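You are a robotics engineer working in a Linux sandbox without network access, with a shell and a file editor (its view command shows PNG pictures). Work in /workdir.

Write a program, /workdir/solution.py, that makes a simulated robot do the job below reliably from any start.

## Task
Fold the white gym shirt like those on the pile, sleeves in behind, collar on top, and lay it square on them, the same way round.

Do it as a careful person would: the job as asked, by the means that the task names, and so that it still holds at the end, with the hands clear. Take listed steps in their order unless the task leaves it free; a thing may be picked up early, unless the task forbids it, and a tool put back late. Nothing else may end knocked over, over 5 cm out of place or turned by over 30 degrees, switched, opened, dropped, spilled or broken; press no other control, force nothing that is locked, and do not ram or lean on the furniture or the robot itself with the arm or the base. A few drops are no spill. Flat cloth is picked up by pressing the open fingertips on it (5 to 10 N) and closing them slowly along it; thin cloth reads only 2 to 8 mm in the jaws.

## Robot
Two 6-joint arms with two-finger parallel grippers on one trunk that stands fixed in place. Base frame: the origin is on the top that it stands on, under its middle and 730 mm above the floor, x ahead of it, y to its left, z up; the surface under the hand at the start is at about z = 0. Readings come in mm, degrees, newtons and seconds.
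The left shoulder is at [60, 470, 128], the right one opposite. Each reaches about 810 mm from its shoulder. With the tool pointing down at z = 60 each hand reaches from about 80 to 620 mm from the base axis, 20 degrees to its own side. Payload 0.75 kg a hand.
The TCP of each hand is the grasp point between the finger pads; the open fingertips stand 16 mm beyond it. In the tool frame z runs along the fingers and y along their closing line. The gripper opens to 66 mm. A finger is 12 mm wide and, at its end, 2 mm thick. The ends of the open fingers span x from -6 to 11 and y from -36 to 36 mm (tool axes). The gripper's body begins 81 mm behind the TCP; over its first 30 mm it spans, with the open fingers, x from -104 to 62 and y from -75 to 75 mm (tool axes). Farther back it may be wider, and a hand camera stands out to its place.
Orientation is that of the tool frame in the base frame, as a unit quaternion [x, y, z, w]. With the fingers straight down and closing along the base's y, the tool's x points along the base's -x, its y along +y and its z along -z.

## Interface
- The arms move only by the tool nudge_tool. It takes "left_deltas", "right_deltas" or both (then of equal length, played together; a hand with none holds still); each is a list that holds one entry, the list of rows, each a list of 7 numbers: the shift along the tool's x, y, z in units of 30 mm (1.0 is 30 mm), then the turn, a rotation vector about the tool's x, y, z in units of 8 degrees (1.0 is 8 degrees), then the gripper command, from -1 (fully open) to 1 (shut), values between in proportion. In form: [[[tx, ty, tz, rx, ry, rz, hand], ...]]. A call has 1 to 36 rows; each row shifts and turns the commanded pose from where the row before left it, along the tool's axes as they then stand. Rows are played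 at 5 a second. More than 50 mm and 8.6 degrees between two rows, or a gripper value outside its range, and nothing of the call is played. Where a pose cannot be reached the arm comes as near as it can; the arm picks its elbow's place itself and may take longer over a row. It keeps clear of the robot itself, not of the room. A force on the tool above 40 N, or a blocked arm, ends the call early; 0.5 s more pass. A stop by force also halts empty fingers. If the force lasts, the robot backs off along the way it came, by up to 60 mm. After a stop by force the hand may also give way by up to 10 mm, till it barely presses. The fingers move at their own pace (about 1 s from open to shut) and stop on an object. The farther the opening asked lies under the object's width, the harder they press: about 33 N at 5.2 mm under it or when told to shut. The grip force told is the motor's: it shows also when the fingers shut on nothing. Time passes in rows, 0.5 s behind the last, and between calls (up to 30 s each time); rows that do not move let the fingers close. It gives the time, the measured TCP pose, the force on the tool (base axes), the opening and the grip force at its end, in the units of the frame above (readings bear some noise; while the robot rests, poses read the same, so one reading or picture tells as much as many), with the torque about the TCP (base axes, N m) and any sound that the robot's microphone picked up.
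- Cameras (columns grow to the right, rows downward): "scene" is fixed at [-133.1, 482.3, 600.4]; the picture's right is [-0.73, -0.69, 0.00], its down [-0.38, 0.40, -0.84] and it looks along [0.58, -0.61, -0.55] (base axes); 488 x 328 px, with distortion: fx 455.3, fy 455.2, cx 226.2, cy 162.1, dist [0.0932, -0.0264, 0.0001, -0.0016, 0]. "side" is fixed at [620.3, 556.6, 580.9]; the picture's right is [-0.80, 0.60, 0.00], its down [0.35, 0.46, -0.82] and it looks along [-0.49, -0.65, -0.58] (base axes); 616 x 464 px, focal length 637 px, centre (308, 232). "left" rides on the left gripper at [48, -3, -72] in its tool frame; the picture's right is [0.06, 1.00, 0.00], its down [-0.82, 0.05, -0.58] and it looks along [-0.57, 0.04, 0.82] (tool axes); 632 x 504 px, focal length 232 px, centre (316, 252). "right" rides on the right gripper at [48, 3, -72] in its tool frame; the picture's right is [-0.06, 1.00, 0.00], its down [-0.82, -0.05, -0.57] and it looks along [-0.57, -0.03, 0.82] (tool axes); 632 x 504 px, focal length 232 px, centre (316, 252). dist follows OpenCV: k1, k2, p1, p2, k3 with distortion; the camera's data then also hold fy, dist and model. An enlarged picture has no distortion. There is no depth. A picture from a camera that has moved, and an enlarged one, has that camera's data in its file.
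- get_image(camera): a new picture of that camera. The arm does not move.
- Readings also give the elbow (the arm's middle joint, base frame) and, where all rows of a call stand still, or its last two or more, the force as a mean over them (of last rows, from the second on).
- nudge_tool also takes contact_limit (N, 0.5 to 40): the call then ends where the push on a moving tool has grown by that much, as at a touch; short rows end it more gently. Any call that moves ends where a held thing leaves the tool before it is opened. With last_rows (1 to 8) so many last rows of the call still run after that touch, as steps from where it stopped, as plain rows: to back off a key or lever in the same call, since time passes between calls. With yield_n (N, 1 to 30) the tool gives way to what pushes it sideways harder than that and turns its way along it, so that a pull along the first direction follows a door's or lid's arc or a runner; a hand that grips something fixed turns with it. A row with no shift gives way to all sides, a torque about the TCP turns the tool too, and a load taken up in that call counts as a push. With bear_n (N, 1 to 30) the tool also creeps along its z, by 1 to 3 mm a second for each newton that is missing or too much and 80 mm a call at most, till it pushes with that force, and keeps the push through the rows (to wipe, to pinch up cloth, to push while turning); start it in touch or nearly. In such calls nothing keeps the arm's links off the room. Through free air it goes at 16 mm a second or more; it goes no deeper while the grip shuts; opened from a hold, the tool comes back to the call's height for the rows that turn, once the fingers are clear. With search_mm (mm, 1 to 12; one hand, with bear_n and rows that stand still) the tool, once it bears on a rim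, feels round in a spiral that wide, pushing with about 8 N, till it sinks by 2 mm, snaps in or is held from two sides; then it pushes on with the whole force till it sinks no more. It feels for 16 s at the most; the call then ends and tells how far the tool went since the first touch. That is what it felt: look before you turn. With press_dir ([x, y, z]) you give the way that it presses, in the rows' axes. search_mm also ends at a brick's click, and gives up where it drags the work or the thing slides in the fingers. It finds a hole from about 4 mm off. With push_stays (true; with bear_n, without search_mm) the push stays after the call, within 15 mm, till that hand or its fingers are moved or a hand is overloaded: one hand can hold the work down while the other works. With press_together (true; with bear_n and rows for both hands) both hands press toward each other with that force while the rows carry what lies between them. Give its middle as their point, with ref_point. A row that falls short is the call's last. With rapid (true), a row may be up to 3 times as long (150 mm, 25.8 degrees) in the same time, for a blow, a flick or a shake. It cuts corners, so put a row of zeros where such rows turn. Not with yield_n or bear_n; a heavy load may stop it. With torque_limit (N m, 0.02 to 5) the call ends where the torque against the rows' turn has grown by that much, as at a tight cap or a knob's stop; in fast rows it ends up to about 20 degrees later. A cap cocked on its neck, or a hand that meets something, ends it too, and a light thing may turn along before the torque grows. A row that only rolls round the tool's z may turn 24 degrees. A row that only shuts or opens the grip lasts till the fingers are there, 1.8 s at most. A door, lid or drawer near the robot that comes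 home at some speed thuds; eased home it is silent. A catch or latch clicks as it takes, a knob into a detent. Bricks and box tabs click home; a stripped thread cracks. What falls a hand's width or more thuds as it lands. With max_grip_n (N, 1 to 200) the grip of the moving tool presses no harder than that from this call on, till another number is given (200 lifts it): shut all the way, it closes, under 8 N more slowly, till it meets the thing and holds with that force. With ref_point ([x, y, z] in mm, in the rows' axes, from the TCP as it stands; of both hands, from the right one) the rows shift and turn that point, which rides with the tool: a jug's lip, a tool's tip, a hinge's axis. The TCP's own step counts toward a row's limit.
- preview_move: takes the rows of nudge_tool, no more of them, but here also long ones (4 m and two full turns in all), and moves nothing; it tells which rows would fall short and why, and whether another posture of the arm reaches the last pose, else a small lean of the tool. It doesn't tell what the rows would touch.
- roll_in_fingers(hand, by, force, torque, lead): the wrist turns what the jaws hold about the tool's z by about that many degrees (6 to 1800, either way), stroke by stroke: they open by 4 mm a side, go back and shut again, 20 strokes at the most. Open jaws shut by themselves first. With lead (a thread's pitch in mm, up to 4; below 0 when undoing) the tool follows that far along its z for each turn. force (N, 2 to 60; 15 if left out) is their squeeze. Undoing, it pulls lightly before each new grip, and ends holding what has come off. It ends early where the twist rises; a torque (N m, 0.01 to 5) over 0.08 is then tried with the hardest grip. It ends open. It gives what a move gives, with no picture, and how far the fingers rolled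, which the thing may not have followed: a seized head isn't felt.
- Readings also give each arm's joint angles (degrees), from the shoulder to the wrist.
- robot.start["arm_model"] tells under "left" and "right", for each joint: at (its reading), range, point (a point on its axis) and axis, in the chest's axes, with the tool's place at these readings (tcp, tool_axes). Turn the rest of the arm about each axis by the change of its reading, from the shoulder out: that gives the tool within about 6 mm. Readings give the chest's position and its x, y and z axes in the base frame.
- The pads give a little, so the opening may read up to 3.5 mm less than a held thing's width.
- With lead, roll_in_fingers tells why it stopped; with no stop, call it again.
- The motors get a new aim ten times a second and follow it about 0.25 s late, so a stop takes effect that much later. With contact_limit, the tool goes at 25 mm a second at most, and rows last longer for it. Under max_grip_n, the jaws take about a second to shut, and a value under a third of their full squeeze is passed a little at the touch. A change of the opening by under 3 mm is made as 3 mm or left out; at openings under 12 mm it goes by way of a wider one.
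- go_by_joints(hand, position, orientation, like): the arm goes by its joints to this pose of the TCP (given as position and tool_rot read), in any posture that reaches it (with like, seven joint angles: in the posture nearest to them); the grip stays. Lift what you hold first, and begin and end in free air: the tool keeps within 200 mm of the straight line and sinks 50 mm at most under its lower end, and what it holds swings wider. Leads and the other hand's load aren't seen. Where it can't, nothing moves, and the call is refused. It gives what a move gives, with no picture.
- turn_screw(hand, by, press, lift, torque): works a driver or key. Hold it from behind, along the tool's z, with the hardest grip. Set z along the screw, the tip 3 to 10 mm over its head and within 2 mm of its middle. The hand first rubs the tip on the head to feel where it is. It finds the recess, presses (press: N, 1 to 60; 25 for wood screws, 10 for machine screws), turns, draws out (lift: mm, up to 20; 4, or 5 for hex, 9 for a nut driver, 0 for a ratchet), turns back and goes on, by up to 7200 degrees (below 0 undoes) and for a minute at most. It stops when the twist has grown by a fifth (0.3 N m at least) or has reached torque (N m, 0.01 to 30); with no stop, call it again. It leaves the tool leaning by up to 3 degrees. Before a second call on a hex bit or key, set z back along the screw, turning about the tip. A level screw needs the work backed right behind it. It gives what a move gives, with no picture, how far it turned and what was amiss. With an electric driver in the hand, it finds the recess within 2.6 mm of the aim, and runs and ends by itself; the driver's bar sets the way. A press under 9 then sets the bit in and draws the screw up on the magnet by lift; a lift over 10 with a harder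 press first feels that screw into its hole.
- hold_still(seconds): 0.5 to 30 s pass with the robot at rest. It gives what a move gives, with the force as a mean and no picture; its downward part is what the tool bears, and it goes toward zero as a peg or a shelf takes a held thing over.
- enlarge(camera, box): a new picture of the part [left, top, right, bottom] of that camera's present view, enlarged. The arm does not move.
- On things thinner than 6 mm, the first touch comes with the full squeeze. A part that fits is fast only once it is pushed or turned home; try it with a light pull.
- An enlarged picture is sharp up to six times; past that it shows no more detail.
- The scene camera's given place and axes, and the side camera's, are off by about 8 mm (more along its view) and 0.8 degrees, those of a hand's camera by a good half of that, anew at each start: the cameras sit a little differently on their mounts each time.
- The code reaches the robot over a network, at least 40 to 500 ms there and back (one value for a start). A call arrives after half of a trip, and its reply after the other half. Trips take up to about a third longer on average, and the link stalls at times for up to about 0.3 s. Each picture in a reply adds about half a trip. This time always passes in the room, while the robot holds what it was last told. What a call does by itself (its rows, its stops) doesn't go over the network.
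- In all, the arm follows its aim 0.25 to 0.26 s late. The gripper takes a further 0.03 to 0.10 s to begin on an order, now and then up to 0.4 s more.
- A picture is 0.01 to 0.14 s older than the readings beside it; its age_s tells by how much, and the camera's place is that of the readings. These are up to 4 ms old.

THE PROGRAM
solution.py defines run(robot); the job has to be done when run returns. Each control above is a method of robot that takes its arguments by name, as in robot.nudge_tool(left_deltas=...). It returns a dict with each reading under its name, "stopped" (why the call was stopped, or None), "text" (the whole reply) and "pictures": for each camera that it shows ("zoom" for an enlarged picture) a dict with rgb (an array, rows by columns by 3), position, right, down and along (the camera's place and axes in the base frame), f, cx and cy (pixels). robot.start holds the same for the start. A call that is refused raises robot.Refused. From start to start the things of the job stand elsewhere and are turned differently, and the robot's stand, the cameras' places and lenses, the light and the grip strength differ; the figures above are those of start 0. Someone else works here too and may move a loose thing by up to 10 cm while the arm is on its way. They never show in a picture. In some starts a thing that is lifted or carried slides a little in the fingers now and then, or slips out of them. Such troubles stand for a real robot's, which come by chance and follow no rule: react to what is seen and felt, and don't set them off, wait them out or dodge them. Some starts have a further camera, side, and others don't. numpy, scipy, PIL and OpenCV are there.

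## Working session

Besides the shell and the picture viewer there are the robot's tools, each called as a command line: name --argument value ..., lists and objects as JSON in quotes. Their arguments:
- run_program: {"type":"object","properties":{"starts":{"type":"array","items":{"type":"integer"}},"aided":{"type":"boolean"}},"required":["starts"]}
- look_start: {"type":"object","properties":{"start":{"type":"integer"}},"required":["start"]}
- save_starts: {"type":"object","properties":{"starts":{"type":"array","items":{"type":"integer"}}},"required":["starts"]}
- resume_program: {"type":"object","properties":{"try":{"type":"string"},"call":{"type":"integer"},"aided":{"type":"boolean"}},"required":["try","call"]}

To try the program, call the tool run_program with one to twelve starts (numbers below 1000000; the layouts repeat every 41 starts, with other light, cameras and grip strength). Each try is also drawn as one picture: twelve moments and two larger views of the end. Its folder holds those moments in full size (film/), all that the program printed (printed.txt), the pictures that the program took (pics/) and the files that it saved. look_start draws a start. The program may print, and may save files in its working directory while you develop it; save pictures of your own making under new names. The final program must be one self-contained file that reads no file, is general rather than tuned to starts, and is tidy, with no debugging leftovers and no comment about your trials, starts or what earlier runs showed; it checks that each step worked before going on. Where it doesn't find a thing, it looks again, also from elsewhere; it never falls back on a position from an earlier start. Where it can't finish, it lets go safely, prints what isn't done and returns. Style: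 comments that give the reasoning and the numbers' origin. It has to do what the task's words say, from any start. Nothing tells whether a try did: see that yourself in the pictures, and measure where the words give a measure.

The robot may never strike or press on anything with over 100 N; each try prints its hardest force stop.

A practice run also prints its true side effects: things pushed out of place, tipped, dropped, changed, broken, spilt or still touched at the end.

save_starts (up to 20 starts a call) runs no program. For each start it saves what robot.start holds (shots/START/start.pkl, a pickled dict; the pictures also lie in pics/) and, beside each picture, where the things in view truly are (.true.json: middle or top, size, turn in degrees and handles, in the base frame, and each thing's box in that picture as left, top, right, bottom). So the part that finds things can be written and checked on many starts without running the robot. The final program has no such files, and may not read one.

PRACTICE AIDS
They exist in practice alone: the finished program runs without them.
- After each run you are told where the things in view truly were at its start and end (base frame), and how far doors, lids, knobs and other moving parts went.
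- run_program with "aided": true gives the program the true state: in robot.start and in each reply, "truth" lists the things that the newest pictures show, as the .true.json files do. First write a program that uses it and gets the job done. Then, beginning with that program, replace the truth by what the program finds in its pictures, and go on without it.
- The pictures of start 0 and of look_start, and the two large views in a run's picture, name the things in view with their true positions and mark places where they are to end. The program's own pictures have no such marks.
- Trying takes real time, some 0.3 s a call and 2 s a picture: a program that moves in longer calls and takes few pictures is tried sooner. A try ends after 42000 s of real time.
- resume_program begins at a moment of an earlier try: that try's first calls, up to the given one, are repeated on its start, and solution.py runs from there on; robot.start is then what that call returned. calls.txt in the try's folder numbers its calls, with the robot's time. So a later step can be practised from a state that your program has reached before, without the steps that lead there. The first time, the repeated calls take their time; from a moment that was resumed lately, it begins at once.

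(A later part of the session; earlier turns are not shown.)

```bash
cd /workdir && cat p4_job.py
```

```text
# ---------------------------------------------------------------- the job

P = dict(out=8, jaws=42, force=7.0, roll=35, rise=0.9, slack=0.08, slack2=0.05, low=14, allow=0, sallow=20, tipout=3, tipu=11, hemu=18, dip=0,
         sliden=5.0, stretch=14, cbite=28, cjaws=40, cin=16, crise=0.55, clow=24, cpull=52, crows=14, spread=22, sweep=0,
         pin=30, pout=12, tilt=0, lift=85, skim=68, proll=30, gap=30, endu=11, creep=0.04, creepa=3.0, dragn=4.0, dragjaws=58, touch=6, pinv=0)

# Fingertips, yaw and lean for the first pictures: they cover the table from several sides, and
# move every joint enough to tell its error.
SURVEY = [{"left": ((230, 260, 330), -30, 12), "right": ((250, -320, 330), 0, 0)},
          {"left": ((380, 330, 280), -90, 10), "right": ((330, -230, 320), -80, 0)},
          {"left": ((320, 300, 320), 50, 5), "right": ((300, -350, 300), 60, 8)},
          {"left": ((400, 330, 250), -20, 10), "right": ((230, -130, 330), 30, 15)},
          {"left": ((190, 350, 220), -60, 0), "right": ((380, -60, 200), 90, 12)},
          {"left": ((330, 170, 170), -10, 5), "right": ((260, -140, 190), 30, 10)}]
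REST = {"left": ((300, 330, 220), -30, 10), "right": ((300, -330, 260), 30, 5)}

HOVER = 10.0            # pressing begins this far over the cloth, which covers the arm's errors
PRESS_ROWS = 5          # at 16 mm/s the hand closes that gap within these rows
PINCHED, HELD = 1.5, 0.7    # cloth reads 2 mm or more in the jaws, less under a pull; empty jaws read 0


def open_hand(tip, yaw, lean):
    return np.array(tip, float), tool(yaw, lean), OPEN


class Job:
    def __init__(self, robot):
        self.robot, self.rig = robot, Rig(robot)
        self.arms = self.rig.arms
        self.sides, self.end, self.package = [None, None], (0.0, 0.0), None
        self.radius = CLOTH_Z       # of the shirt's edges: half its thickness
        self.looked_twice = False
        self.drawn = 0.0            # how far the pile has been drawn toward the robot

    def persist(self, step, *args):
        """Does a step, beginning it again where the shirt was moved meanwhile or slipped from a hand."""
        for _ in range(5):
            try:
                return step(*args)
            except Again as again:
                reason = again
                print('AGAIN', again)
        raise Trouble(reason)

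    # ------------------------------------------------------------ looking

    def snap(self, hands):
        return [View(self.robot.get_image(camera=h)["pictures"][h], self.arms[h]) for h in hands]

    def survey(self):
        """Finds the table, the shirt and the pile; failing that, it looks again from other sides."""
        for swing in (0, 20, -20):
            views = []
            for stop in SURVEY:
                self.rig.travel({h: open_hand(tip, yaw + swing, lean) for h, (tip, yaw, lean) in stop.items()})
                views += self.snap(HANDS)
            shirt = survey_shirt(views)
            if shirt is not None:
                self.pose, self.half = shirt
                self.table = Table(views, [arm.shoulder for arm in self.arms.values()])
                pile = find_pile(views, self.half, self.arms["right"].shoulder[:2], 600,
                                 without=self.covered() | ~self.table.top)
                if pile is not None:
                    self.size = pile[1]
                    self.set_pile(pile[0])
                    print('survey', self.pose, self.pile, self.size, 'far', self.table.far)
                    return
            for arm in self.arms.values():
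                arm.errors = np.zeros(12)
        raise Trouble("the open shirt and the pile are not both seen")

    def outline(self):
        if self.package is not None:
            return pile_outline(self.half, *self.package)
        return folded_outline(self.half, self.sides, self.end)

    def covered(self):
        """The cells of the plan that the shirt takes up."""
        return ndimage.binary_dilation(plan_mask(place(self.pose, self.outline())), iterations=2)

    def middle(self):
        outline = self.outline()
        return place(self.pose, (outline.min(0) + outline.max(0)) / 2)

    def measure(self, views, loose):
        """Fits the shirt's pose and folds to the views; the folds named in loose may be well off."""
        if self.package is not None:
            values, borne = fit_outline(views, lambda p: place(p, pile_outline(self.half, *p[3:])), np.r_[self.pose, self.package],
                                        np.r_[30.0, 30, 10, [20 if loose else 3] * 2], self.radius, (25, 16, 10, 8, 7), self.radius)
            print('measure', self.pose, self.package, '->', values, 'borne %.2f' % borne)
            if borne > 0.5:
                self.pose, self.package = values[:3], values[3:]
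            return borne > 0.5
        folded = [k for k in (0, 1) if self.sides[k] is not None]

        def unpack(values):
            return [values[5 + 2 * k:][:2] if k in folded else None for k in (0, 1)], values[3:5]

        guess = np.concatenate([self.pose, self.end] + [(0, 0) if s is None else s for s in self.sides])
        spread = np.repeat([30.0, 10.0] + [20.0 if name in loose else 3.0 for name in ("end", 0, 1)], [2, 1, 2, 2, 2])
        values, borne = fit_outline(views, lambda p: place(p, folded_outline(self.half, *unpack(p))), guess, spread,
                                    self.radius, (25, 16, 10, 7, 6), self.radius)
        print('measure', guess, '->', values, 'borne %.2f' % borne)
        if borne < 0.5:
            return False
        self.pose = values[:3]
        self.sides, self.end = unpack(values)
        return True

    def look(self, first=None, loose=(), hands=HANDS, yaw=None):
        """Finds the shirt anew: where it should be, else round about, else from other sides."""
        views = []
        for swing in (0, 25, -25):
            self.rig.travel({h: view_step(self.arms[h], self.middle(), swing * (1 if h == "right" else -1), yaw)
                             for h in hands}, first=first)
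            first = None
            views += self.snap(hands)
            if self.measure(views, loose):
                return
            expected = self.pose
            self.pose, _ = search(views, self.outline(), self.radius, self.pose[2] + np.arange(-40, 41, 5),
                                  self.middle(), 160, self.table.height > 0)
            if self.measure(views, loose):
                return
            self.pose = expected
        raise Trouble("the shirt does not lie as it should")

    def offsets(self, points, radius):
        """How far points of the shirt lie from where they are taken to be, each seen by the hand over it.

        More than the arms' errors explain means that the shirt has been moved: it is then found anew.
        If that does not settle it, the view from afar is trusted."""
        shifts = {}
        for hand, point in points.items():
            spot = place(self.pose, point)
            pose, borne = fit_outline(self.snap([hand]), lambda p: place(p, self.outline()), self.pose,
                                      np.array([10.0, 10, 1]), self.radius, (12, 8, 5, 4), self.radius, (spot, radius))
            print('   hover', hand, place(pose, point) - spot, '%.2f' % borne)
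            if borne > 0.5 and np.linalg.norm(place(pose, point) - spot) < 20:
                shifts[hand] = place(pose, point) - spot
        self.looked_twice = len(shifts) < len(points) and not self.looked_twice
        if self.looked_twice:
            self.look(hands=list(points))
            raise Again("the shirt does not stay where it is seen")
        return {hand: shifts.get(hand, np.zeros(2)) for hand in points}

    def over_pile(self):
        """From here the right hand's camera looks straight down on the pile."""
        steps = [open_hand(at_height(self.pile[:2] + 10 * heading(yaw), 290), yaw, -5) for yaw in self.pile[2] + np.array([90, -90])]
        return min(steps, key=lambda step: strain(self.arms["right"], self.table, [step]))

    def look_at_pile(self):
        """Finds the pile anew, for it may have been moved meanwhile."""
        views = []
        for step in [self.over_pile()] + [view_step(self.arms["right"], self.pile[:2], swing) for swing in (25, -25)]:
            self.rig.travel({"right": step})
            views += self.snap(["right"])
            found = find_pile(views, self.half, self.pile[:2], 160, self.size, self.covered())
            if found is not None:
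                pose = found[0]
                # One picture tells the collar's end less surely than the survey did.
                pose[2] = self.pile[2] + wrap(2 * (pose[2] - self.pile[2])) / 2
                print('pile', self.pile, '->', pose)
                self.set_pile(pose)
                return
        raise Trouble("the pile is no longer seen")

    def set_pile(self, pose):
        self.pile = pose
        self.table.set_pile(place(pose, pile_outline(self.half, *self.size)))

    # ------------------------------------------------------------ handling

    def press(self, steps, force):
        """Sets the fingertips down on the steps, from a little above, till they bear with this force."""
        self.rig.play({h: line(self.rig.step(h), backed(step, HOVER), 3) for h, step in steps.items()})
        for _ in range(4):
            self.rig.play({h: [self.rig.step(h)] * PRESS_ROWS for h in steps}, bear_n=force)
            if all(self.arms[h].pose[0][2] < step[0][2] + 5 for h, step in steps.items()):
                return

    def stroke(self, tracks, force):
        """Presses the fingertips on the first step of each track and draws them along it; returns the way up."""
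        self.press({h: track[0] for h, track in tracks.items()}, force)
        self.rig.play({h: [(at_height(tip, self.arms[h].pose[0][2]), axes, opening) for tip, axes, opening in track[1:]]
                       for h, track in tracks.items()}, bear_n=force)
        return {h: line(self.rig.step(h), backed(self.rig.step(h), 70), 2) for h in tracks}

    def drag(self, path, contacts, opening, force, yaw=None):
        """Slides the shirt along a path under fingertips that press on it, then looks at it."""
        middle = np.mean(list(contacts.values()), axis=0)
        tracks = {h: drag_track(self.arms[h], path, spot, P['stretch'] / 2 * (spot - middle) / (np.linalg.norm(spot - middle) + 1e-6),
                                self.radius, opening) for h, spot in contacts.items()}
        self.rig.travel({h: backed(track[0], ABOVE) for h, track in tracks.items()})
        self.offsets(contacts, 180)
        up = self.stroke(tracks, force)
        self.pose = path[-1]
        self.look(up, hands=list(contacts), yaw=yaw)

    def slide(self, turn, needs, best, aside):
        """Takes the shirt, flat on the table, to where the next fold is in reach."""
        for _ in range(2):
            outline = self.outline()
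            goal = plan_spot(self.table, outline, self.pose, turn, needs)
            if goal is None:
                return
            path = plan_path(self.table, outline, self.pose, goal)
            spots = np.stack(np.meshgrid(np.arange(35, 450, 10.0), np.arange(-aside, aside + 1, 10.0)), -1).reshape(-1, 2)
            spots = spots[[cv2.pointPolygonTest(outline.astype(np.float32), tuple(spot), True) > 28 for spot in spots]]
            contacts = {h: plan_contact(self.arms[h], path, best[h], spots) for h in HANDS}
            print('slide', self.pose, '->', goal, contacts, len(path))
            self.drag(path, contacts, 20.0, P['sliden'])

    def nip(self, steps, outward):
        """Presses the open fingers on the steps and shuts them; returns the hands that came up empty.

        The inner finger stands still while the outer one sweeps the edge up to it, for a finger
        that moved on the cloth would pull the whole shirt along."""
        self.press(steps, P['force'])
        tracks = {}
        for hand in steps:
            tip, axes, opening = self.rig.step(hand)
            print('   outer finger higher by %.1f' % (across(axes, outward)[2] * opening))
            shut = (tip - across(axes, outward) * opening / 2 * (1, 1, -1), axes, 0.0)
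            tracks[hand] = line(self.rig.step(hand), shut, 4) + [shut] * 2
        self.rig.play(tracks, bear_n=P['force'])
        print('PINCH', {h: self.arms[h].width for h in steps})
        empty = [h for h in steps if self.arms[h].width < PINCHED]
        if empty:
            self.rig.play({h: line(self.rig.step(h), backed(self.rig.step(h), 50), 2) for h in empty})
        return empty

    def pinch(self, grips, axes, outward, jaws, sideways=True):
        """Pinches up the cloth just outside the grips (points of the shirt), reaching further out at each miss."""
        hands, shifts = list(grips), None
        for further in (0.0, 6.0, 12.0):
            steps = {}
            for h in hands:
                out = across(axes[h], outward) * (jaws + further) / 2
                steps[h] = (at_height(place(self.pose, grips[h]) + out[:2] - heading(outward) * further / 2,
                                      max(self.radius - abs(out[2]), abs(out[2]))), axes[h], jaws + further)
            self.rig.travel({h: backed(steps[h], ABOVE) for h in hands}, height=30 if further else 80)
            shifts = shifts or self.offsets(grips, 100)
            for h in hands:
                steps[h][0][:2] += shifts[h] if sideways else heading(outward) * (shifts[h] @ heading(outward))
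            hands = self.nip(steps, outward)
            if not hands:
                return
        self.look(self.release(grips), hands=list(grips))
        raise Again("the cloth cannot be pinched")

    def release(self, hands, opening=26.0):
        """Tracks that open the jaws and draw the fingers out from the cloth."""
        tracks = {}
        for hand in hands:
            opened = (*self.rig.step(hand)[:2], opening)
            tracks[hand] = [opened] + line(opened, backed(opened, 55), 3)
        return tracks

    def fold(self, grips, landings, way, rise, roll, low, jaws, rows, spread=0.0, sweep=0.0, dip=0.0):
        """Turns an edge over with both hands. way is the bearing, on the shirt, from the fold to that edge."""
        outward = self.pose[2] + way
        apart = place((0, 0, self.pose[2]), grips["left"] - grips["right"])
        apart /= np.linalg.norm(apart)

        def track(hand, hold, shares):
            return fold_track(at_height(place(self.pose, grips[hand]), CLOTH_Z), at_height(place(self.pose, landings[hand]), low),
                              hold, outward, rise, shares, apart * spread / (2 if hand == "left" else -2), apart * sweep, dip)

        ways = plan_hands(self.arms, self.table, outward, roll, track, jaws)
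        tracks = {h: track(h, ways[h], np.linspace(0, 1, rows + 1)) for h in HANDS}
        axes = {h: tracks[h][0][1] for h in HANDS}
        for h, t in tracks.items():
            print('fold', h, t[0][0], t[-1][0], 'yaw %.0f lean %.0f roll %.0f +%.0f' % (wrap(bearing(-axes[h][:2, 0]) - outward), np.degrees(np.arccos(-axes[h][2, 2])), *ways[h][1:]),
                  'slack %.0f head %.0f' % (min(self.arms[h].slack(*s[:2]) for s in t), min(self.table.headroom(*s[:2]) for s in t)),
                  'gap %.0f' % min(map(hand_gap, *tracks.values())))
        self.pinch(grips, axes, outward, jaws)
        # The last two steps have a call of their own, so that the hands land without lag.
        self.rig.play({h: steps[1:-2] for h, steps in tracks.items()})
        reached = int(np.argmin([np.linalg.norm(step[0] - self.arms["left"].pose[0]) for step in tracks["left"]]))
        if min(arm.width for arm in self.arms.values()) < HELD and reached < 0.6 * rows:
            # A corner that slips before the top of the arc falls back, so the other is laid back too.
            self.rig.play({h: [backed(step, 8 if self.arms[h].width >= HELD else 40) for step in steps[reached::-1]]
                           for h, steps in tracks.items()})
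            self.look(self.release(HANDS))
            raise Again("the cloth slips from the fingers")
        self.rig.play({h: steps[min(reached + 1, rows - 1):] for h, steps in tracks.items()})
        return self.release(HANDS)

    # ------------------------------------------------------------ folding

    def side_grips(self, k):
        sign = (1, -1)[k]
        return {"left": (self.half[CUFF_HIGH] - (P['tipu'], P['jaws'] - P['tipout'])) * (1, sign),
                "right": (self.half[HEM] + (P['hemu'], P['out'] - P['jaws'])) * (1, sign)}

    def fold_side(self, k):
        sign, other, top = (1, -1)[k], self.sides[1 - k], self.half[NAPE, 0]
        needs = [(self.side_grips(j)[h], self.arms[h].shoulder, 240, 550) for j in (0, 1) for h in HANDS if self.sides[j] is None]
        self.slide(90, needs, {"left": (top - 60, 135), "right": (35, -10)}, 200)
        width = self.size[1] + 4
        aim = np.full(2, width / 2) if other is None else width / 2 + (width / 2 - other) / 2
        grips = self.side_grips(k)
        landings = {h: (g[0], sign * (2 * np.interp(g[0], (0, top), aim) + P['sallow' if h == 'left' else 'allow']) - g[1]) for h, g in grips.items()}
        up = self.fold(grips, landings, sign * 90, P['rise'], P['roll'], P['low'], P['jaws'], 12, dip=P['dip'])
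        self.sides[k] = aim
        self.radius += 2.5
        self.look(up, [k])

    def shoulder_grips(self):
        grips = {}
        for hand, k, sign in (("right", 0, 1), ("left", 1, -1)):
            v = self.sides[k][1] - P['cin']
            edge = np.interp(v, self.half[[NECK, SHOULDER], 1], self.half[[NECK, SHOULDER], 0])
            grips[hand] = np.array([edge - P['cbite'], sign * v])
        return grips

    def fold_collar(self):
        top = self.half[COLLAR_TIP, 0]
        needs = []
        for h, g in self.shoulder_grips().items():
            shoulder = self.arms[h].shoulder
            needs += [((46 - P['cpull'], g[1]), shoulder, 240, 620), (g, shoulder, 240, 490), ((top, g[1]), np.zeros(2), 160, 999)]
        self.slide(180, needs, {"left": (top - 45, 0), "right": (60, 0)}, 0)
        grips = self.shoulder_grips()
        tip = np.mean(self.end) - P['cpull']
        landings = {h: (tip + top - g[0], g[1]) for h, g in grips.items()}
        up = self.fold(grips, landings, 0, P['crise'], 0, P['clow'], P['cjaws'], P['crows'], P['spread'], P['sweep'])
        self.pose = np.array([*place(self.pose, (tip + 15 + self.size[0] / 2, (grips["left"][1] + grips["right"][1]) / 2)), wrap(self.pose[2] + 180)])
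        self.package, self.radius = self.size + (5, 10), 12.0
        self.look(up, True)

    def smooth(self):
        tracks = {h: [(at_height(place(self.pose, (50, sign * v)), self.radius), tool(self.pose[2] - sign * 90, 32), 45.0) for v in (52, 60, 68, 76, 84)]
                  for h, sign in (("left", 1), ("right", -1))}
        self.rig.travel({h: backed(t[0], 45) for h, t in tracks.items()}, height=50)
        self.look(self.stroke(tracks, 3.0), True)

    # ------------------------------------------------------------ laying on the pile

    def beyond_pile(self):
        """The pose, in line with the pile, from which the folded shirt is drawn onto it."""
        return np.array([*place(self.pile, ((self.size[0] + self.package[0]) / 2 + P['gap'], 0)), self.pile[2]])

    def shove(self, start, end):
        """Pushes the pile along its length with the open fingertips, which slide on the table.

        start and end give the u of the edge they meet. Returns False if there is no room for that."""
        arm, way = self.arms["right"], np.sign(end - start)
        for run_up, lean, flip in product((28, 16), (20, 10, 0), (1, -1)):
            axes = tool(self.pile[2] + 90 - 90 * way * flip, lean * flip)
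            marks = np.linspace(start - way * run_up, end, int((abs(end - start) + run_up) / 12) + 2)
            track = [(at_height(place(self.pile, (u - way * P['touch'], 0)), 0), axes, OPEN) for u in marks]
            above = (track[0][0] + 45 * UP, axes, OPEN)
            route = self.rig.route("right", self.rig.step("right"), above, 130)
            if strain(arm, self.table, track) < 2 and self.rig.allows("right", route[1:] + track[::len(track) - 1]):
                print('shove', start, end, run_up, lean, flip)
                self.rig.travel({"right": above}, height=130)
                self.stroke({"right": track}, 2.0)
                away = (at_height(place(self.pile, (end - way * (P['touch'] + 14), 0)), 70), axes, OPEN)
                self.rig.play({"right": line(self.rig.step("right"), away, 3)})
                return True
        print('no shove')
        return False

    def make_room(self):
        """Draws the pile nearer if the shirt would not fit between it and the wall."""
        lack = (place(self.beyond_pile(), self.outline())[:, 0].max() - self.table.far) / heading(self.pile[2])[0]
        print('lack', lack)
        before = self.pile
        if lack > 0 and self.shove(self.size[0] / 2 + 10, self.size[0] / 2 - lack - 5):
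            self.look_at_pile()
            self.drawn -= unplace(before, self.pile[:2])[0]

    def line_up(self):
        """Slides the folded shirt to the far end of the pile."""
        for _ in range(4):
            self.look_at_pile()
            self.make_room()
            goal = self.beyond_pile()
            off, skew = goal[:2] - self.pose[:2], wrap(goal[2] - self.pose[2])
            print('beside', unplace((0, 0, goal[2]), -off), -skew)
            along, aside = unplace((0, 0, goal[2]), off)
            if -25 < along < 10 and abs(aside) < 14 and abs(skew) < 6:
                return
            # The fingertips creep on the cloth, so they go a little further than the shirt is to.
            goal += (*off * P['creep'], np.clip(skew, -P['creepa'], P['creepa']))
            path = plan_path(self.table, self.outline(), self.pose, goal)
            spot = plan_contact(self.arms["right"], path, (-10, 0), np.c_[np.arange(-60, 0, 10.0), np.zeros(6)])
            self.drag(path, {"right": spot}, P['dragjaws'], P['dragn'], self.pile[2])

    def hold(self, turn, tilt):
        """Tool axes whose jaws close along the shirt's length, the fingers tilted toward the collar."""
        return tipped(tool(turn + 90), turn, tilt)

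    def given_way(self):
        """How far the white that the right hand sees reaches past the near end of the pile's place."""
        view, = self.snap(["right"])
        frame = (*self.pile[:2], self.pile[2] + 180)
        points = unplace(frame, view.edge_points(PILE_RIM)[0])
        out = unplace(frame, view.edge_points(PILE_RIM, rays=view.rays + view.outward)[0]) - points
        past = points[:, 0] - self.size[0] / 2
        facing = (out[:, 0] > abs(out[:, 1])) & (past > -15) & (past < 70) & (abs(points[:, 1]) < 80)
        print('given', facing.sum(), np.percentile(past[facing], (20, 50, 80)) if facing.any() else '')
        return float(np.median(past[facing])) if facing.sum() > 10 else None

    def draw_on(self):
        arm = self.arms["right"]
        grip = np.array([P['pin'] - self.package[0] / 2, P['pinv']])
        self.pinch({"right": grip}, {"right": self.hold(self.pose[2], P['tilt'])}, self.pose[2] + 180, P['pin'] + P['pout'], False)

        def over(u, z, tilt):
            return at_height(place(self.pile, (u, P['pinv'] + 3)), z), self.hold(self.pile[2], tilt), 0.0

        def pull(*corners):
            track = [self.rig.step("right")]
            for corner in corners:
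                track += line(track[-1], corner, int(np.linalg.norm(corner[0] - track[-1][0]) / 28) + 1)
            self.rig.play({"right": track[1:]})

        def nearest(u, z):
            """Close to the arm's own foot the hand has to stand more upright, or else stop short."""
            for tilt, short in [(t, 0) for t in (P['proll'], 15, 0)] + [(-12, s) for s in range(0, 41, 8)]:
                tried = over(u + short - 6, z - 4, tilt)
                if strain(arm, self.table, [tried]) < 2 and self.rig.allows("right", [tried, backed(tried, 45)]):
                    break
            print('nearest', u, tilt, short)
            return u + short, tilt

        rim, end = self.size[0] / 2, P['endu'] - self.package[0] / 2
        start = unplace(self.pile, arm.pose[0][:2])[0]
        u, tilt = nearest(end - 8, P['skim'])
        pull(over(start - 8, 70, P['tilt']))
        pull(over(start - 25, P['lift'], 15), over(rim - 45, P['lift'], 25), over(rim - 95, P['skim'] + 4, 25), over(end + 35, P['skim'], tilt))
        shift = 0.0
        for short, z in ((12, P['skim']), (0, P['skim'] - 8)):
            shift = max(self.given_way() or shift, 0)
            self.report('pull')
            u, tilt = nearest(end - shift, P['skim'] - 8)
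            pull(over(max(u, end - shift + short), z, tilt))
        self.report('down')
        self.rig.play(self.release(["right"], 30.0))
        return shift

    def lay(self):
        self.rig.travel({"left": open_hand(*REST["left"]), "right": self.over_pile()})
        self.line_up()
        self.report('beside')
        shift = self.draw_on()
        if shift + self.drawn > 12 and self.shove(-self.size[0] / 2 - shift, self.drawn - self.size[0] / 2):
            self.set_pile(np.array([*place(self.pile, (self.drawn, 0)), self.pile[2]]))


def run(robot):
    job = Job(robot)
    robot.job = job
    try:
        job.survey()
        job.persist(job.fold_side, 1)
        job.persist(job.fold_side, 0)
        job.look_at_pile()
        job.persist(job.fold_collar)
        job.smooth()
        job.persist(job.lay)
        job.finish()
    except Trouble as trouble:
        print("Not done:", trouble)
```

```bash
cd /workdir && cat dev.py && cat build.py && cat variants.py && cat mk.sh && cat rb.py && cat mock.py && cat rs.sh
```

```text
# ---------------------------------------------------------------- DEV ONLY
import pickle, time, contextlib, traceback
np.set_printoptions(precision=1, suppress=True, linewidth=200)
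class Spy:
    def __init__(s, robot):
        s._r = robot; s.start = robot.start; s.Refused = robot.Refused; s.n = 0; s.pics = []; s.t = 0; s.w0 = time.time(); s.truth = robot.start.get('truth')
    def __getattr__(s, name):
        if name == 'job': raise AttributeError
        def call(**kw):
            w = time.time(); r = getattr(s._r, name)(**kw); s.n += 1
            if r.get('truth'): s.truth = r['truth']
            if name in ('get_image', 'enlarge'):
                p = next(iter(r['pictures'].values())); j = getattr(s, 'job', None)
                s.pics.append((s.n, kw['camera'], dict(p, rgb=cv2.imencode('.png', p['rgb'])[1]), {k: np.copy(getattr(j, k)) if k != 'sides' else list(j.sides) for k in ('pose', 'sides', 'end', 'pile', 'size', 'half', 'package') if getattr(j, k, None) is not None}, [t for t in s.truth or [] if 'neck' in t]))
                t = s.pics[-1][-1]
                print('  #%d pic %s' % (s.n, kw['camera']), *([np.array(t[0]['own_corners']).round().astype(int).tolist(), t[0]['neck'], t[0].get('top_z')] if t and kw['camera'] == 'right' else [])); return r
            hs = [h for h in HANDS if h + '_deltas' in kw]
            print('  #%d %s rows=%d %s t=%.1f (+%.1f) wall=%.0f' % (s.n, name, len(kw[hs[0] + '_deltas'][0]) if hs else 0,
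                  {k: v for k, v in kw.items() if 'deltas' not in k}, r.get('t', 0), r.get('t', 0) - s.t, time.time() - s.w0),
                  *[l for l in r['text'].split('\n') if l.split(':')[0] not in r or l.startswith('stopped')])
            s.t = r.get('t', s.t); s.last = r
            return r
        return call
_call0 = Rig._call
def _call(self, told, options):
    ok = _call0(self, told, options); r = self.robot.last
    for h in told:
        a = self.arms[h]
        print('      %s tip %s err %s rot %s F %s w %.1f' % (h[0], a.pose[0], a.reading[0] - told[h][-1][0], turn_vector(a.reading[1] @ told[h][-1][1].T), np.array(r[h + '_ft_force']), a.width))
    return ok
Rig._call = _call
def report(self, tag):
    for t in getattr(self.robot, 'truth', None) or []:
        if 'neck' in t:
            print('R', tag, 'shirt c', unplace(self.pile, t['centre'][:2]).round(), t['centre'][2], 'corners', [[*unplace(self.pile, c[:2]).round().astype(int).tolist(), int(c[2])] for c in t['corners']], 'top', t['top_z'], 'neck', unplace(self.pile, t['neck'][:2]).round(), t['neck'][2])
        elif 'folded' in t['name']:
            print('R', tag, 'pile', t['centre'][2], unplace(self.pile, t['centre'][:2]).round(), 'turn %.1f' % wrap(t['yaw'] + 90 - self.pile[2]))
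Job.report = report
def finish(self):
    def show(tag, first=None):
        self.rig.travel({"left": (np.array([*(self.pile[:2] + (60, 440)), 170]), tool(-100, 50), OPEN), "right": self.over_pile()}, height=140, first=first)
        self.snap(HANDS); self.report(tag)
    show('end')
    arm = self.arms['right']
    def hold(u, v, yaws):
        c = [(at_height(place(self.pile, (u, v)), 54), tool(self.pile[2] + y), OPEN) for y in yaws]
        return min(c, key=lambda s: strain(arm, self.table, [s]))
    if P.get('xspread'):
        for v in (-42, 42):
            tip, axes, _ = hold(35, v, (0, 180))
            self.rig.travel({'right': (tip + 50 * UP, axes, 24.0)}, height=110)
            up = self.stroke({'right': [(tip, axes, w) for w in (24., 38., 52., 66., 66., 66.)]}, P['xspread'])
            self.rig.play(up)
        show('spread')
    if P.get('xnudge'):
        du, dv, u0, n = P['xnudge']
        tip, axes, _ = hold(u0, 0, (0, 180) if du else (90, -90))
        self.rig.travel({'right': (tip + 50 * UP, axes, OPEN)}, height=110)
        up = self.stroke({'right': [(tip + at_height(place((0, 0, self.pile[2]), (du * k, dv * k)), 0), axes, OPEN) for k in (0, .25, .5, .75, 1)]}, n)
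        self.rig.play(up)
        show('nudged')
Job.finish = finish
_run = run
def run(robot):
    with open('log.txt', 'w', buffering=1) as f, contextlib.redirect_stdout(f):
        spy = Spy(robot)
        try: _run(spy)
        except Exception: traceback.print_exc(file=f)
        pickle.dump((robot.start, {h: a.errors for h, a in spy.job.arms.items()}, spy.pics), open('views.pkl', 'wb'))
        print('END t=%.0f wall=%.0f' % (spy.t, time.time() - spy.w0))
# usage: build.py  -> solution.py = parts + dev + variants from variants.py
import pickle
ns={}; exec(open('variants.py').read(),ns)
keys={}
for s,v in ns['VAR'].items():
    d=pickle.load(open(f'shots/{s}/start.pkl','rb')); keys[(d['left_position'][0],d['right_position'][1])]=v
src=''.join(open(f).read() for f in ('p1_core.py','p2_vision.py','p3_plan.py','p4_job.py','dev.py'))
src+=f'''
VAR={keys!r}
_run2=run
def run(robot):
    P.update({ns.get('ALL',{})!r}); P.update(VAR.get((robot.start['left_position'][0],robot.start['right_position'][1]),{{}})); print(VAR.get((robot.start['left_position'][0],robot.start['right_position'][1])))
    _run2(robot)
'''
open('solution.py','w').write(src); print(list(ns['VAR']))
VAR={}
#!/bin/bash
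cat "$@" > /workdir/solution.py
# rb.py RUN START PICNO script.py  -> solution.py that resumes with the job's state at that picture and runs test(job) from script
import sys,pickle,zlib,base64
parts=('p1_core.py','p2_vision.py','p3_plan.py','p4_job.py')
src=''.join(open(f).read() for f in parts); exec(src)
st,err,pics=pickle.load(open(f'runs/{sys.argv[1]}_start{sys.argv[2]}/views.pkl','rb'))
arms={h:Arm(h,st) for h in HANDS}
for h in HANDS: arms[h].errors=err[h]
ex=pickle.load(open(f'runs/{sys.argv[5]}/views.pkl','rb'))[2] if len(sys.argv)>5 else pics
views=[View(dict(p[2],rgb=cv2.imdecode(p[2]['rgb'],1)),arms[p[1]]) for p in pics[:12]]
table=Table(views,[a.shoulder for a in arms.values()])
J=[p for p in ex if p[0]>=int(sys.argv[3])][0][3]; print({k:v for k,v in J.items() if k!='half'})
st={k:v for k,v in st.items() if k not in('truth','text')}; st['pictures']={k:{a:(b.tolist() if hasattr(b,'tolist') else b) for a,b in p.items() if a!='rgb'} for k,p in st['pictures'].items()}
blob=base64.b64encode(zlib.compress(pickle.dumps((st,err,J,table.fixed,table.top)))).decode()
src+=f'''
import pickle,zlib,base64
STATE=pickle.loads(zlib.decompress(base64.b64decode({blob!r})))
{open(sys.argv[4]).read()}
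def run(robot):
    st,err,J,fixed,top=STATE
    for p in st['pictures'].values():
        for k in ('position','right','down','along'): p[k]=np.array(p[k])
    robot.start=st; job=Job(robot); robot.job=job
    r=robot.hold_still(seconds=0.5)
    for h,a in job.arms.items(): a.errors=err[h]; a.read(r); a.opening=0.0 if a.width<12 else min(round(a.width),OPEN)
    for k,v in J.items(): setattr(job,k,v)
    job.radius=12.0; job.table=Table.__new__(Table); job.table.fixed=fixed; job.table.top=top
    job.table.set_pile(place(job.pile,pile_outline(job.half,*job.size)))
    try: test(job)
    except Trouble as t: print('Not done:',t)
'''+open('dev.py').read().replace("pickle.dump((robot.start,","pickle.dump((spy.start,")
open('solution.py','w').write(src)
# kinematic dry run of the job on surveyed layouts
import sys,pickle,time,io,contextlib
exec(''.join(open(f).read() for f in ('p1_core.py','p2_vision.py','p3_plan.py','p4_job.py')))
np.set_printoptions(precision=0,suppress=True,linewidth=200)
SV=pickle.load(open('v/survey.pkl','rb'))
import glob,json
for n in range(40):
    if n in SV: continue
    th={}
    for f in glob.glob(f'shots/{n}/pics/*.true.json'):
        for t in json.load(open(f))['things']: th[(t['name'],tuple(t['centre']))]=t
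    t=[t for t in th.values() if 'neck' in t][0]; oc=np.array(t['own_corners'])[:,:2]; o=(oc[0]+oc[1])/2
    p=max((t for t in th.values() if t['name'].startswith('folded')),key=lambda t:t['centre'][2]); bk=[t for t in th.values() if 'basket' in t['name']][0]['centre']
    top=plan_mask(np.array([(-60,-560),(735,-560),(735,660),(-60,660.)])); fx=np.where(top,0,600.)
    fx[plan_mask(np.array([(-100,-55),(100,-55),(100,55),(-100,55.)])+bk[:2])]=80; fx[np.linalg.norm(PLAN_POINTS,axis=2)<55]=600
    for y in (470,-470): fx[np.linalg.norm(PLAN_POINTS-(60,y),axis=2)<110]=80
    SV[n]=(np.r_[o,bearing((oc[2]+oc[3])/2-o)],T_SHIRT,np.r_[p['centre'][:2],p['yaw']+90],np.array([221,180.]),fx,top,None)
SVT=plan_mask(np.array([(-60,-560),(735,-560),(735,660),(-60,660.)]))[:,100].sum()
class Bot:
    def __init__(s,st):
        s.start=dict(st); s.p={h:(np.array(st[h+'_position'],float),Rotation.from_quat(st[h+'_tool_rot']).as_matrix()) for h in HANDS}; s.t=0; s.arms={h:Arm(h,st) for h in HANDS}; s.job=None
    def preview_move(s,right_deltas):
        p,R=s.p['right']; bad=False; assert len(right_deltas[0])<=36
        for r in right_deltas[0]:
            r=np.array(r); p,R=(p+R@r[:3]*30,R@cv2.Rodrigues(np.radians(r[3:6]*8))[0]); t=p+16*R[:,2]
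            o=t[:2]-(60,-470); d=np.linalg.norm(o); o=o/d; tilt=np.degrees(np.arcsin(R[:2,2]@o)); rad=min(abs(R[:2,1]@o)*1.3,1)
            lim=np.interp(t[2],(15,60),[rad*np.interp(tilt,(-20,-10,0,15,30),a)+(1-rad)*np.interp(tilt,(-20,-10,0,15,30),b) for a,b in (((147,158,169,205,229),(114,124,137,175,213)),((143,147,156,170,193),(118,118,123,131,157)))])
            bad|=d<lim
        s.t+=.3
        return {'text':'fall short' if bad else 'ok'}
    def nudge_tool(s,**kw):
        rows={h:kw[h+'_deltas'][0] for h in HANDS if h+'_deltas' in kw}; n=len(next(iter(rows.values()))); assert n<=36 and all(len(r)==n for r in rows.values())
        sl={h:99 for h in HANDS}; gap=999; hg=999; head=999; post=999
        for k in range(n):
            for h,r in rows.items():
                r=np.array(r[k]); assert np.linalg.norm(r[:3])*30<=50*(1+2*('rapid' in kw)) and np.linalg.norm(r[3:6])*8<=8.6*(1+2*('rapid' in kw)),(h,k,r)
                p,R=s.p[h]; s.p[h]=(p+R@r[:3]*30,R@cv2.Rodrigues(np.radians(r[3:6]*8))[0])
            T={h:(s.p[h][0]+16*s.p[h][1][:,2],s.p[h][1]) for h in HANDS}
            for h in rows:
                sl[h]=min(sl[h],s.arms[h].slack(*T[h]))
                if hasattr(s.job,'table'): head=min(head,s.job.table.headroom(*T[h]))
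                post=min(post,np.linalg.norm(s.arms[h].spine(T[h])[:,:2],axis=1).min())
            gap=min(gap,np.linalg.norm(s.arms['left'].spine(T['left'])[:,None]-s.arms['right'].spine(T['right']),axis=2).min()); hg=min(hg,hand_gap(T['left'],T['right']))
        s.t+=n*.2+.8
        bad=min(sl.values())<0 or gap<170 or hg<0 or head<-30 or post<110
        if bad or V: print('   %s call rows %d slack %.0f %.0f gap %.0f handgap %.0f head %.0f post %.0f t=%.0f'%('!!' if bad else '  ',n,sl['left'],sl['right'],gap,hg,head,post,s.t))
        if 'bear_n' in kw:
            for h in rows: p,R=s.p[h]; s.p[h]=(p+R[:,2]*(p[2]+16*R[2,2]-2-abs(R[2,1])*max(0,(1-rows[h][-1][6])*16.5))/-R[2,2],R)
        o={'stopped':None,'text':''}
        for h in HANDS: o.update({h+'_position':s.p[h][0],h+'_tool_rot':Rotation.from_matrix(s.p[h][1]).as_quat(),h+'_grip_width':3.})
        return o
def survey(self):
    for stop in SURVEY: self.rig.travel({h: (np.array(tip, float), tool(yaw, lean), OPEN) for h, (tip, yaw, lean) in stop.items()})
    self.pose,self.half,self.pile,self.size,fixed,top,_=SV[s]
    fixed=np.where(~top&(PLAN_POINTS[...,0]<680),1.,fixed)
    fixed=fixed.copy()
    bk=[t for f in glob.glob(f'shots/{s}/pics/*.true.json') for t in json.load(open(f))['things'] if 'basket' in t['name']][0]['centre']; far=bk[0]+438
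    if top[:,100].sum()==SVT: top=plan_mask(np.array([(-60,-620),(far,-620),(far,660),(-60,660.)])); fixed=np.where((fixed==80)|(PLAN_POINTS[...,0]<200)&(fixed==600),fixed,np.where(top,0,np.where(PLAN_POINTS[...,0]>far-60,600.,1.)))
    self.table=Table.__new__(Table); self.table.far=far; self.table.fixed=fixed; self.table.top=top; self.table.set_pile(place(self.pile, pile_outline(self.half, *self.size)))
class FV:
    cloth=table=None
    def sample(s,a,b): return np.zeros(1)
def lap(self):
    self.rig.travel({'right':self.over_pile()})
    if hasattr(self,'sh'): self.set_pile(np.r_[place(self.pile,(self.sh,0)),self.pile[2]]); del self.sh
_sh=Job.shove
def shove(self,a,b): r=_sh(self,a,b); self.sh=b-self.size[0]/2; return r
Job.shove=shove
Job.look_at_pile=lap; Job.given_way=lambda s:5.; Job.report=lambda *a:None
Job.survey=survey; Job.snap=lambda self,h:[FV()]; Job.measure=lambda *a:True; Job.dev=lambda *a:None; Job.offsets=lambda s,p,r:{h:np.zeros(2) for h in p}; Job.finish=lambda s:None
_pp=plan_path
def plan_path(table,polygon,a,b):
    p=_pp(table,polygon,a,b); print('   room',np.array([table.room(place(q,along_outline(polygon,10))).min() for q in p])[::2]); return p
V=len(sys.argv)>2 and sys.argv[2]=='v'
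ns={}; exec(open('variants.py').read(),ns); P0=dict(P)
for s in (map(int,sys.argv[1].split(',')) if len(sys.argv)>1 else range(40)):
    P.update(P0); P.update(ns.get('ALL',{})); P.update(ns['VAR'].get(s,{})); print('==',s); b=Bot(pickle.load(open(f'shots/{s}/start.pkl','rb'))); t=time.process_time(); run(b); print('cpu %.1f sim %.0f'%(time.process_time()-t,b.t))
#!/bin/sh
# rs.sh RUN starts... : summary of logs
r=$1; shift
for s in "$@"; do echo "== $s"; grep -E "PINCH|stopped|short|reach|measure|END|Trace|Error|Not done" runs/${r}_start$s/log.txt | sed -e 's/measure.*->//' -e "s/nudge_tool.*wall=[0-9]*//" -e "s/; the commanded.*//" -e "s/'//g" -e 's/  */ /g' | cut -c1-130 | tr '\n' '|'; echo; done
```

```bash
cd /workdir && cat rv.py && cat pk.py && cat ob.py && cat sv2.py && ls runs | tail -20 && ls runs/022_start12* && ls shots | head -60
```

```text
# rv.py run starts 'sel' cols [z]  -> rectified top views (shirt/pile frame), v/show.png ; sel as in sv.py, suffix @z, p = pile frame
import sys,pickle
exec(''.join(open(f).read() for f in ('p1_core.py','p2_vision.py')))
from mont import mont
run=sys.argv[1]; ims=[]
for s in sys.argv[2].split('+'):
    st,err,pics=pickle.load(open(f'runs/{run}_start{s}/views.pkl','rb'))
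    arms={h:Arm(h,st) for h in HANDS}
    for h in HANDS: arms[h].errors=err[h]
    for q in sys.argv[3].split(','):
        q,z=q.split('@') if '@' in q else (q,'20'); onpile=z.endswith('p'); big=z.endswith('b'); z=float(z.rstrip('pb'))
        if q[0] in 'lr':
            L=[p for p in pics if p[1]=={'l':'left','r':'right'}[q[0]]]; got=[L[int(q[1:])]] if -len(L)<=int(q[1:])<len(L) else []
        else: got=[p for p in pics if p[0]==int(q)]
        if not got: ims.append(np.zeros((340,340,3),np.uint8))
        for n,cam,p,J,T in got:
            rgb=cv2.imdecode(p['rgb'],1); v=View(dict(p,rgb=rgb),arms[cam]); half=J['half']
            if onpile: fr=J['pile']
            elif 'package' in J: fr=J['pose']
            else:
                o=folded_outline(half,J['sides'],J['end']); fr=np.r_[place(J['pose'],(o.min(0)+o.max(0))/2),J['pose'][2]]
            k=1.8 if big else 1.0
            g=np.stack(np.meshgrid(np.arange(170,-170,-1.)*k,np.arange(170,-170,-1.)*k,indexing='ij'),-1)
            im=v.sample(rgb,np.dstack([place(fr,g),np.full(g.shape[:2],z)]))
            im=np.clip(im*235/np.percentile(im,97),0,255).astype(np.uint8)[...,::-1].copy()
            a,b=int(114.5/k),int(94.5/k)
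            if not big: cv2.rectangle(im,(170-b,170-a),(170+b,170+a),(0,200,0),1)
            for t in T:
                for c in t['own_corners']+[t['neck']]:
                    u=unplace(fr,c[:2])/k; cv2.circle(im,(int(170-u[1]),int(170-u[0])),2,(0,0,255),-1)
            cv2.putText(im,f'{s}:{n}{cam[0]}',(3,14),0,0.5,(0,255,255),1); ims.append(im)
cv2.imwrite('v/show.png',mont(ims,int(sys.argv[4]),int(sys.argv[5]) if len(sys.argv)>5 else 340))
# pk.py RUN starts  -> rectified package: after fold, after iron, after slide, at end
import sys,pickle,re
exec(''.join(open(f).read() for f in ('p1_core.py','p2_vision.py')))
from mont import mont
run=sys.argv[1]; ims=[]
for s in sys.argv[2].split('+'):
    st,err,pics=pickle.load(open(f'runs/{run}_start{s}/views.pkl','rb'))
    arms={h:Arm(h,st) for h in HANDS}
    for h in HANDS: arms[h].errors=err[h]
    L=open(f'runs/{run}_start{s}/log.txt').read().split('\n'); ms=[]; last=None
    for l in L:
        m=re.match(r'\s+#(\d+) pic right',l)
        if m: last=int(m.group(1))
        if l.startswith('measure') and l.count('[')==3: ms.append((last,np.array(re.findall(r'\[([^\]]*)\]',l)[2].split(),float)[:3]))
        if l.startswith('PINCH') and ms: break
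    sel=[(n,fr,20) for n,fr in (ms[:2]+ms[-1:])]
    R=[p for p in pics if p[1]=='right']; sel.append((R[-1][0],R[-1][3]['pile'],58))
    sel=[sel[int(k)] for k in sys.argv[3]] if len(ms)>2 else sel[-1:]*len(sys.argv[3])
    for n,fr,z in sel:
        n,cam,p,J,T=[p for p in pics if p[0]==n][0]
        rgb=cv2.imdecode(p['rgb'],1); v=View(dict(p,rgb=rgb),arms[cam])
        g=np.stack(np.meshgrid(np.arange(150,-150,-1.),np.arange(135,-135,-1.),indexing='ij'),-1)
        im=v.sample(rgb,np.dstack([place(fr,g),np.full(g.shape[:2],z)]))
        im=np.clip(im*235./np.percentile(im,97),0,255)/255; im=(255*im**1.6).astype(np.uint8)[...,::-1].copy()
        cv2.rectangle(im,(135-94,150-114),(135+94,150+114),(0,200,0),1)
        cv2.putText(im,f'{s}:{n}',(3,14),0,0.5,(0,255,255),1); ims.append(im)
cv2.imwrite('v/show.png',mont(ims,int(sys.argv[4]),270))
# ob.py RUN a+b cols : oblique final views (left hand's last picture), cropped about the pile
import sys,pickle
exec(''.join(open(f).read() for f in ('p1_core.py','p2_vision.py')))
from mont import mont
ims=[]
for s in sys.argv[2].split('+'):
    st,err,pics=pickle.load(open(f'runs/{sys.argv[1]}_start{s}/views.pkl','rb'))
    arm=Arm('left',st); arm.errors=err['left']
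    n,cam,p,J,T=[q for q in pics if q[1]=='left'][-1]
    rgb=cv2.imdecode(p['rgb'],1); v=View(dict(p,rgb=rgb),arm); pos=v.camera()[0]; c=at_height(J['pile'],40)
    a=(c-pos)/np.linalg.norm(c-pos); r=np.cross(a,UP); r/=np.linalg.norm(r); d=np.cross(a,r)
    g=np.meshgrid(np.arange(-170,170,.8),np.arange(-100,100,.8))
    im=v.sample(rgb,c+g[0][...,None]*r+g[1][...,None]*d); im=np.clip(im*235/np.percentile(im,97),0,255).astype(np.uint8)[...,::-1].copy()
    cv2.putText(im,s,(3,14),0,0.5,(0,255,255),1); ims.append(im)
k=int(sys.argv[3]); ims+=[ims[0]*0]*(-len(ims)%k)
cv2.imwrite('v/show.png',np.vstack([np.hstack(ims[i:i+k]) for i in range(0,len(ims),k)]))
# sleeve tips in the package frame right after the collar fold
import sys,pickle,re,glob
exec(''.join(open(f).read() for f in ('p1_core.py','p2_vision.py')))
for d in sorted(glob.glob(f'runs/{sys.argv[1]}_start*')):
    st,err,pics=pickle.load(open(f'{d}/views.pkl','rb'))
    L=open(f'{d}/log.txt').read().split('\n'); ms=[]; last=None
    for l in L:
        m=re.match(r'\s+#(\d+) pic right',l)
        if m: last=int(m.group(1))
        if l.startswith('measure') and l.count('[')==3: ms.append((last,np.array(re.findall(r'\[([^\]]*)\]',l)[2].split(),float)))
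    if not ms: continue
    n,fr=ms[0]; T=[p for p in pics if p[0]==n][0][4]
    R=[p for p in pics if p[1]=='right' and 'package' not in p[3]]; f0=R[-1][3]['pose']; T0=R[-2][4]
    if not T: continue
    f=lambda fr,T,ks:[np.r_[unplace(fr,T[0]['own_corners'][k][:2]),T[0]['own_corners'][k][2]].round().astype(int).tolist() for k in ks]
    print(d[-7:],L[0][:60] if L[0][0]=='{' else '','before',f(f0,T0,(2,3)),'after',f(fr,T,(2,3)),'hem',f(fr,T,(0,1)),'size',fr[3:],'top',T[0]['top_z'], open(f'{d}/printed.txt').read()[:70].strip())
020_start24
020_start28
020_start3
020_start32
020_start34
020_start36
020_start7
021_start0
022_start1
022_start12
022_start13
022_start20
022_start24
022_start25
022_start3
022_start30
022_start32
022_start34
022_start36
022_start5
calls.txt
film
film.png
log.txt
pics
printed.txt
solution.py
views.pkl
0
1
10
11
12
123
13
14
15
16
164
17
18
19
2
20
205
21
22
23
24
246
25
26
27
28
29
3
30
31
32
33
34
35
36
37
38
39
4
41
5
6
7
8
82
9
```

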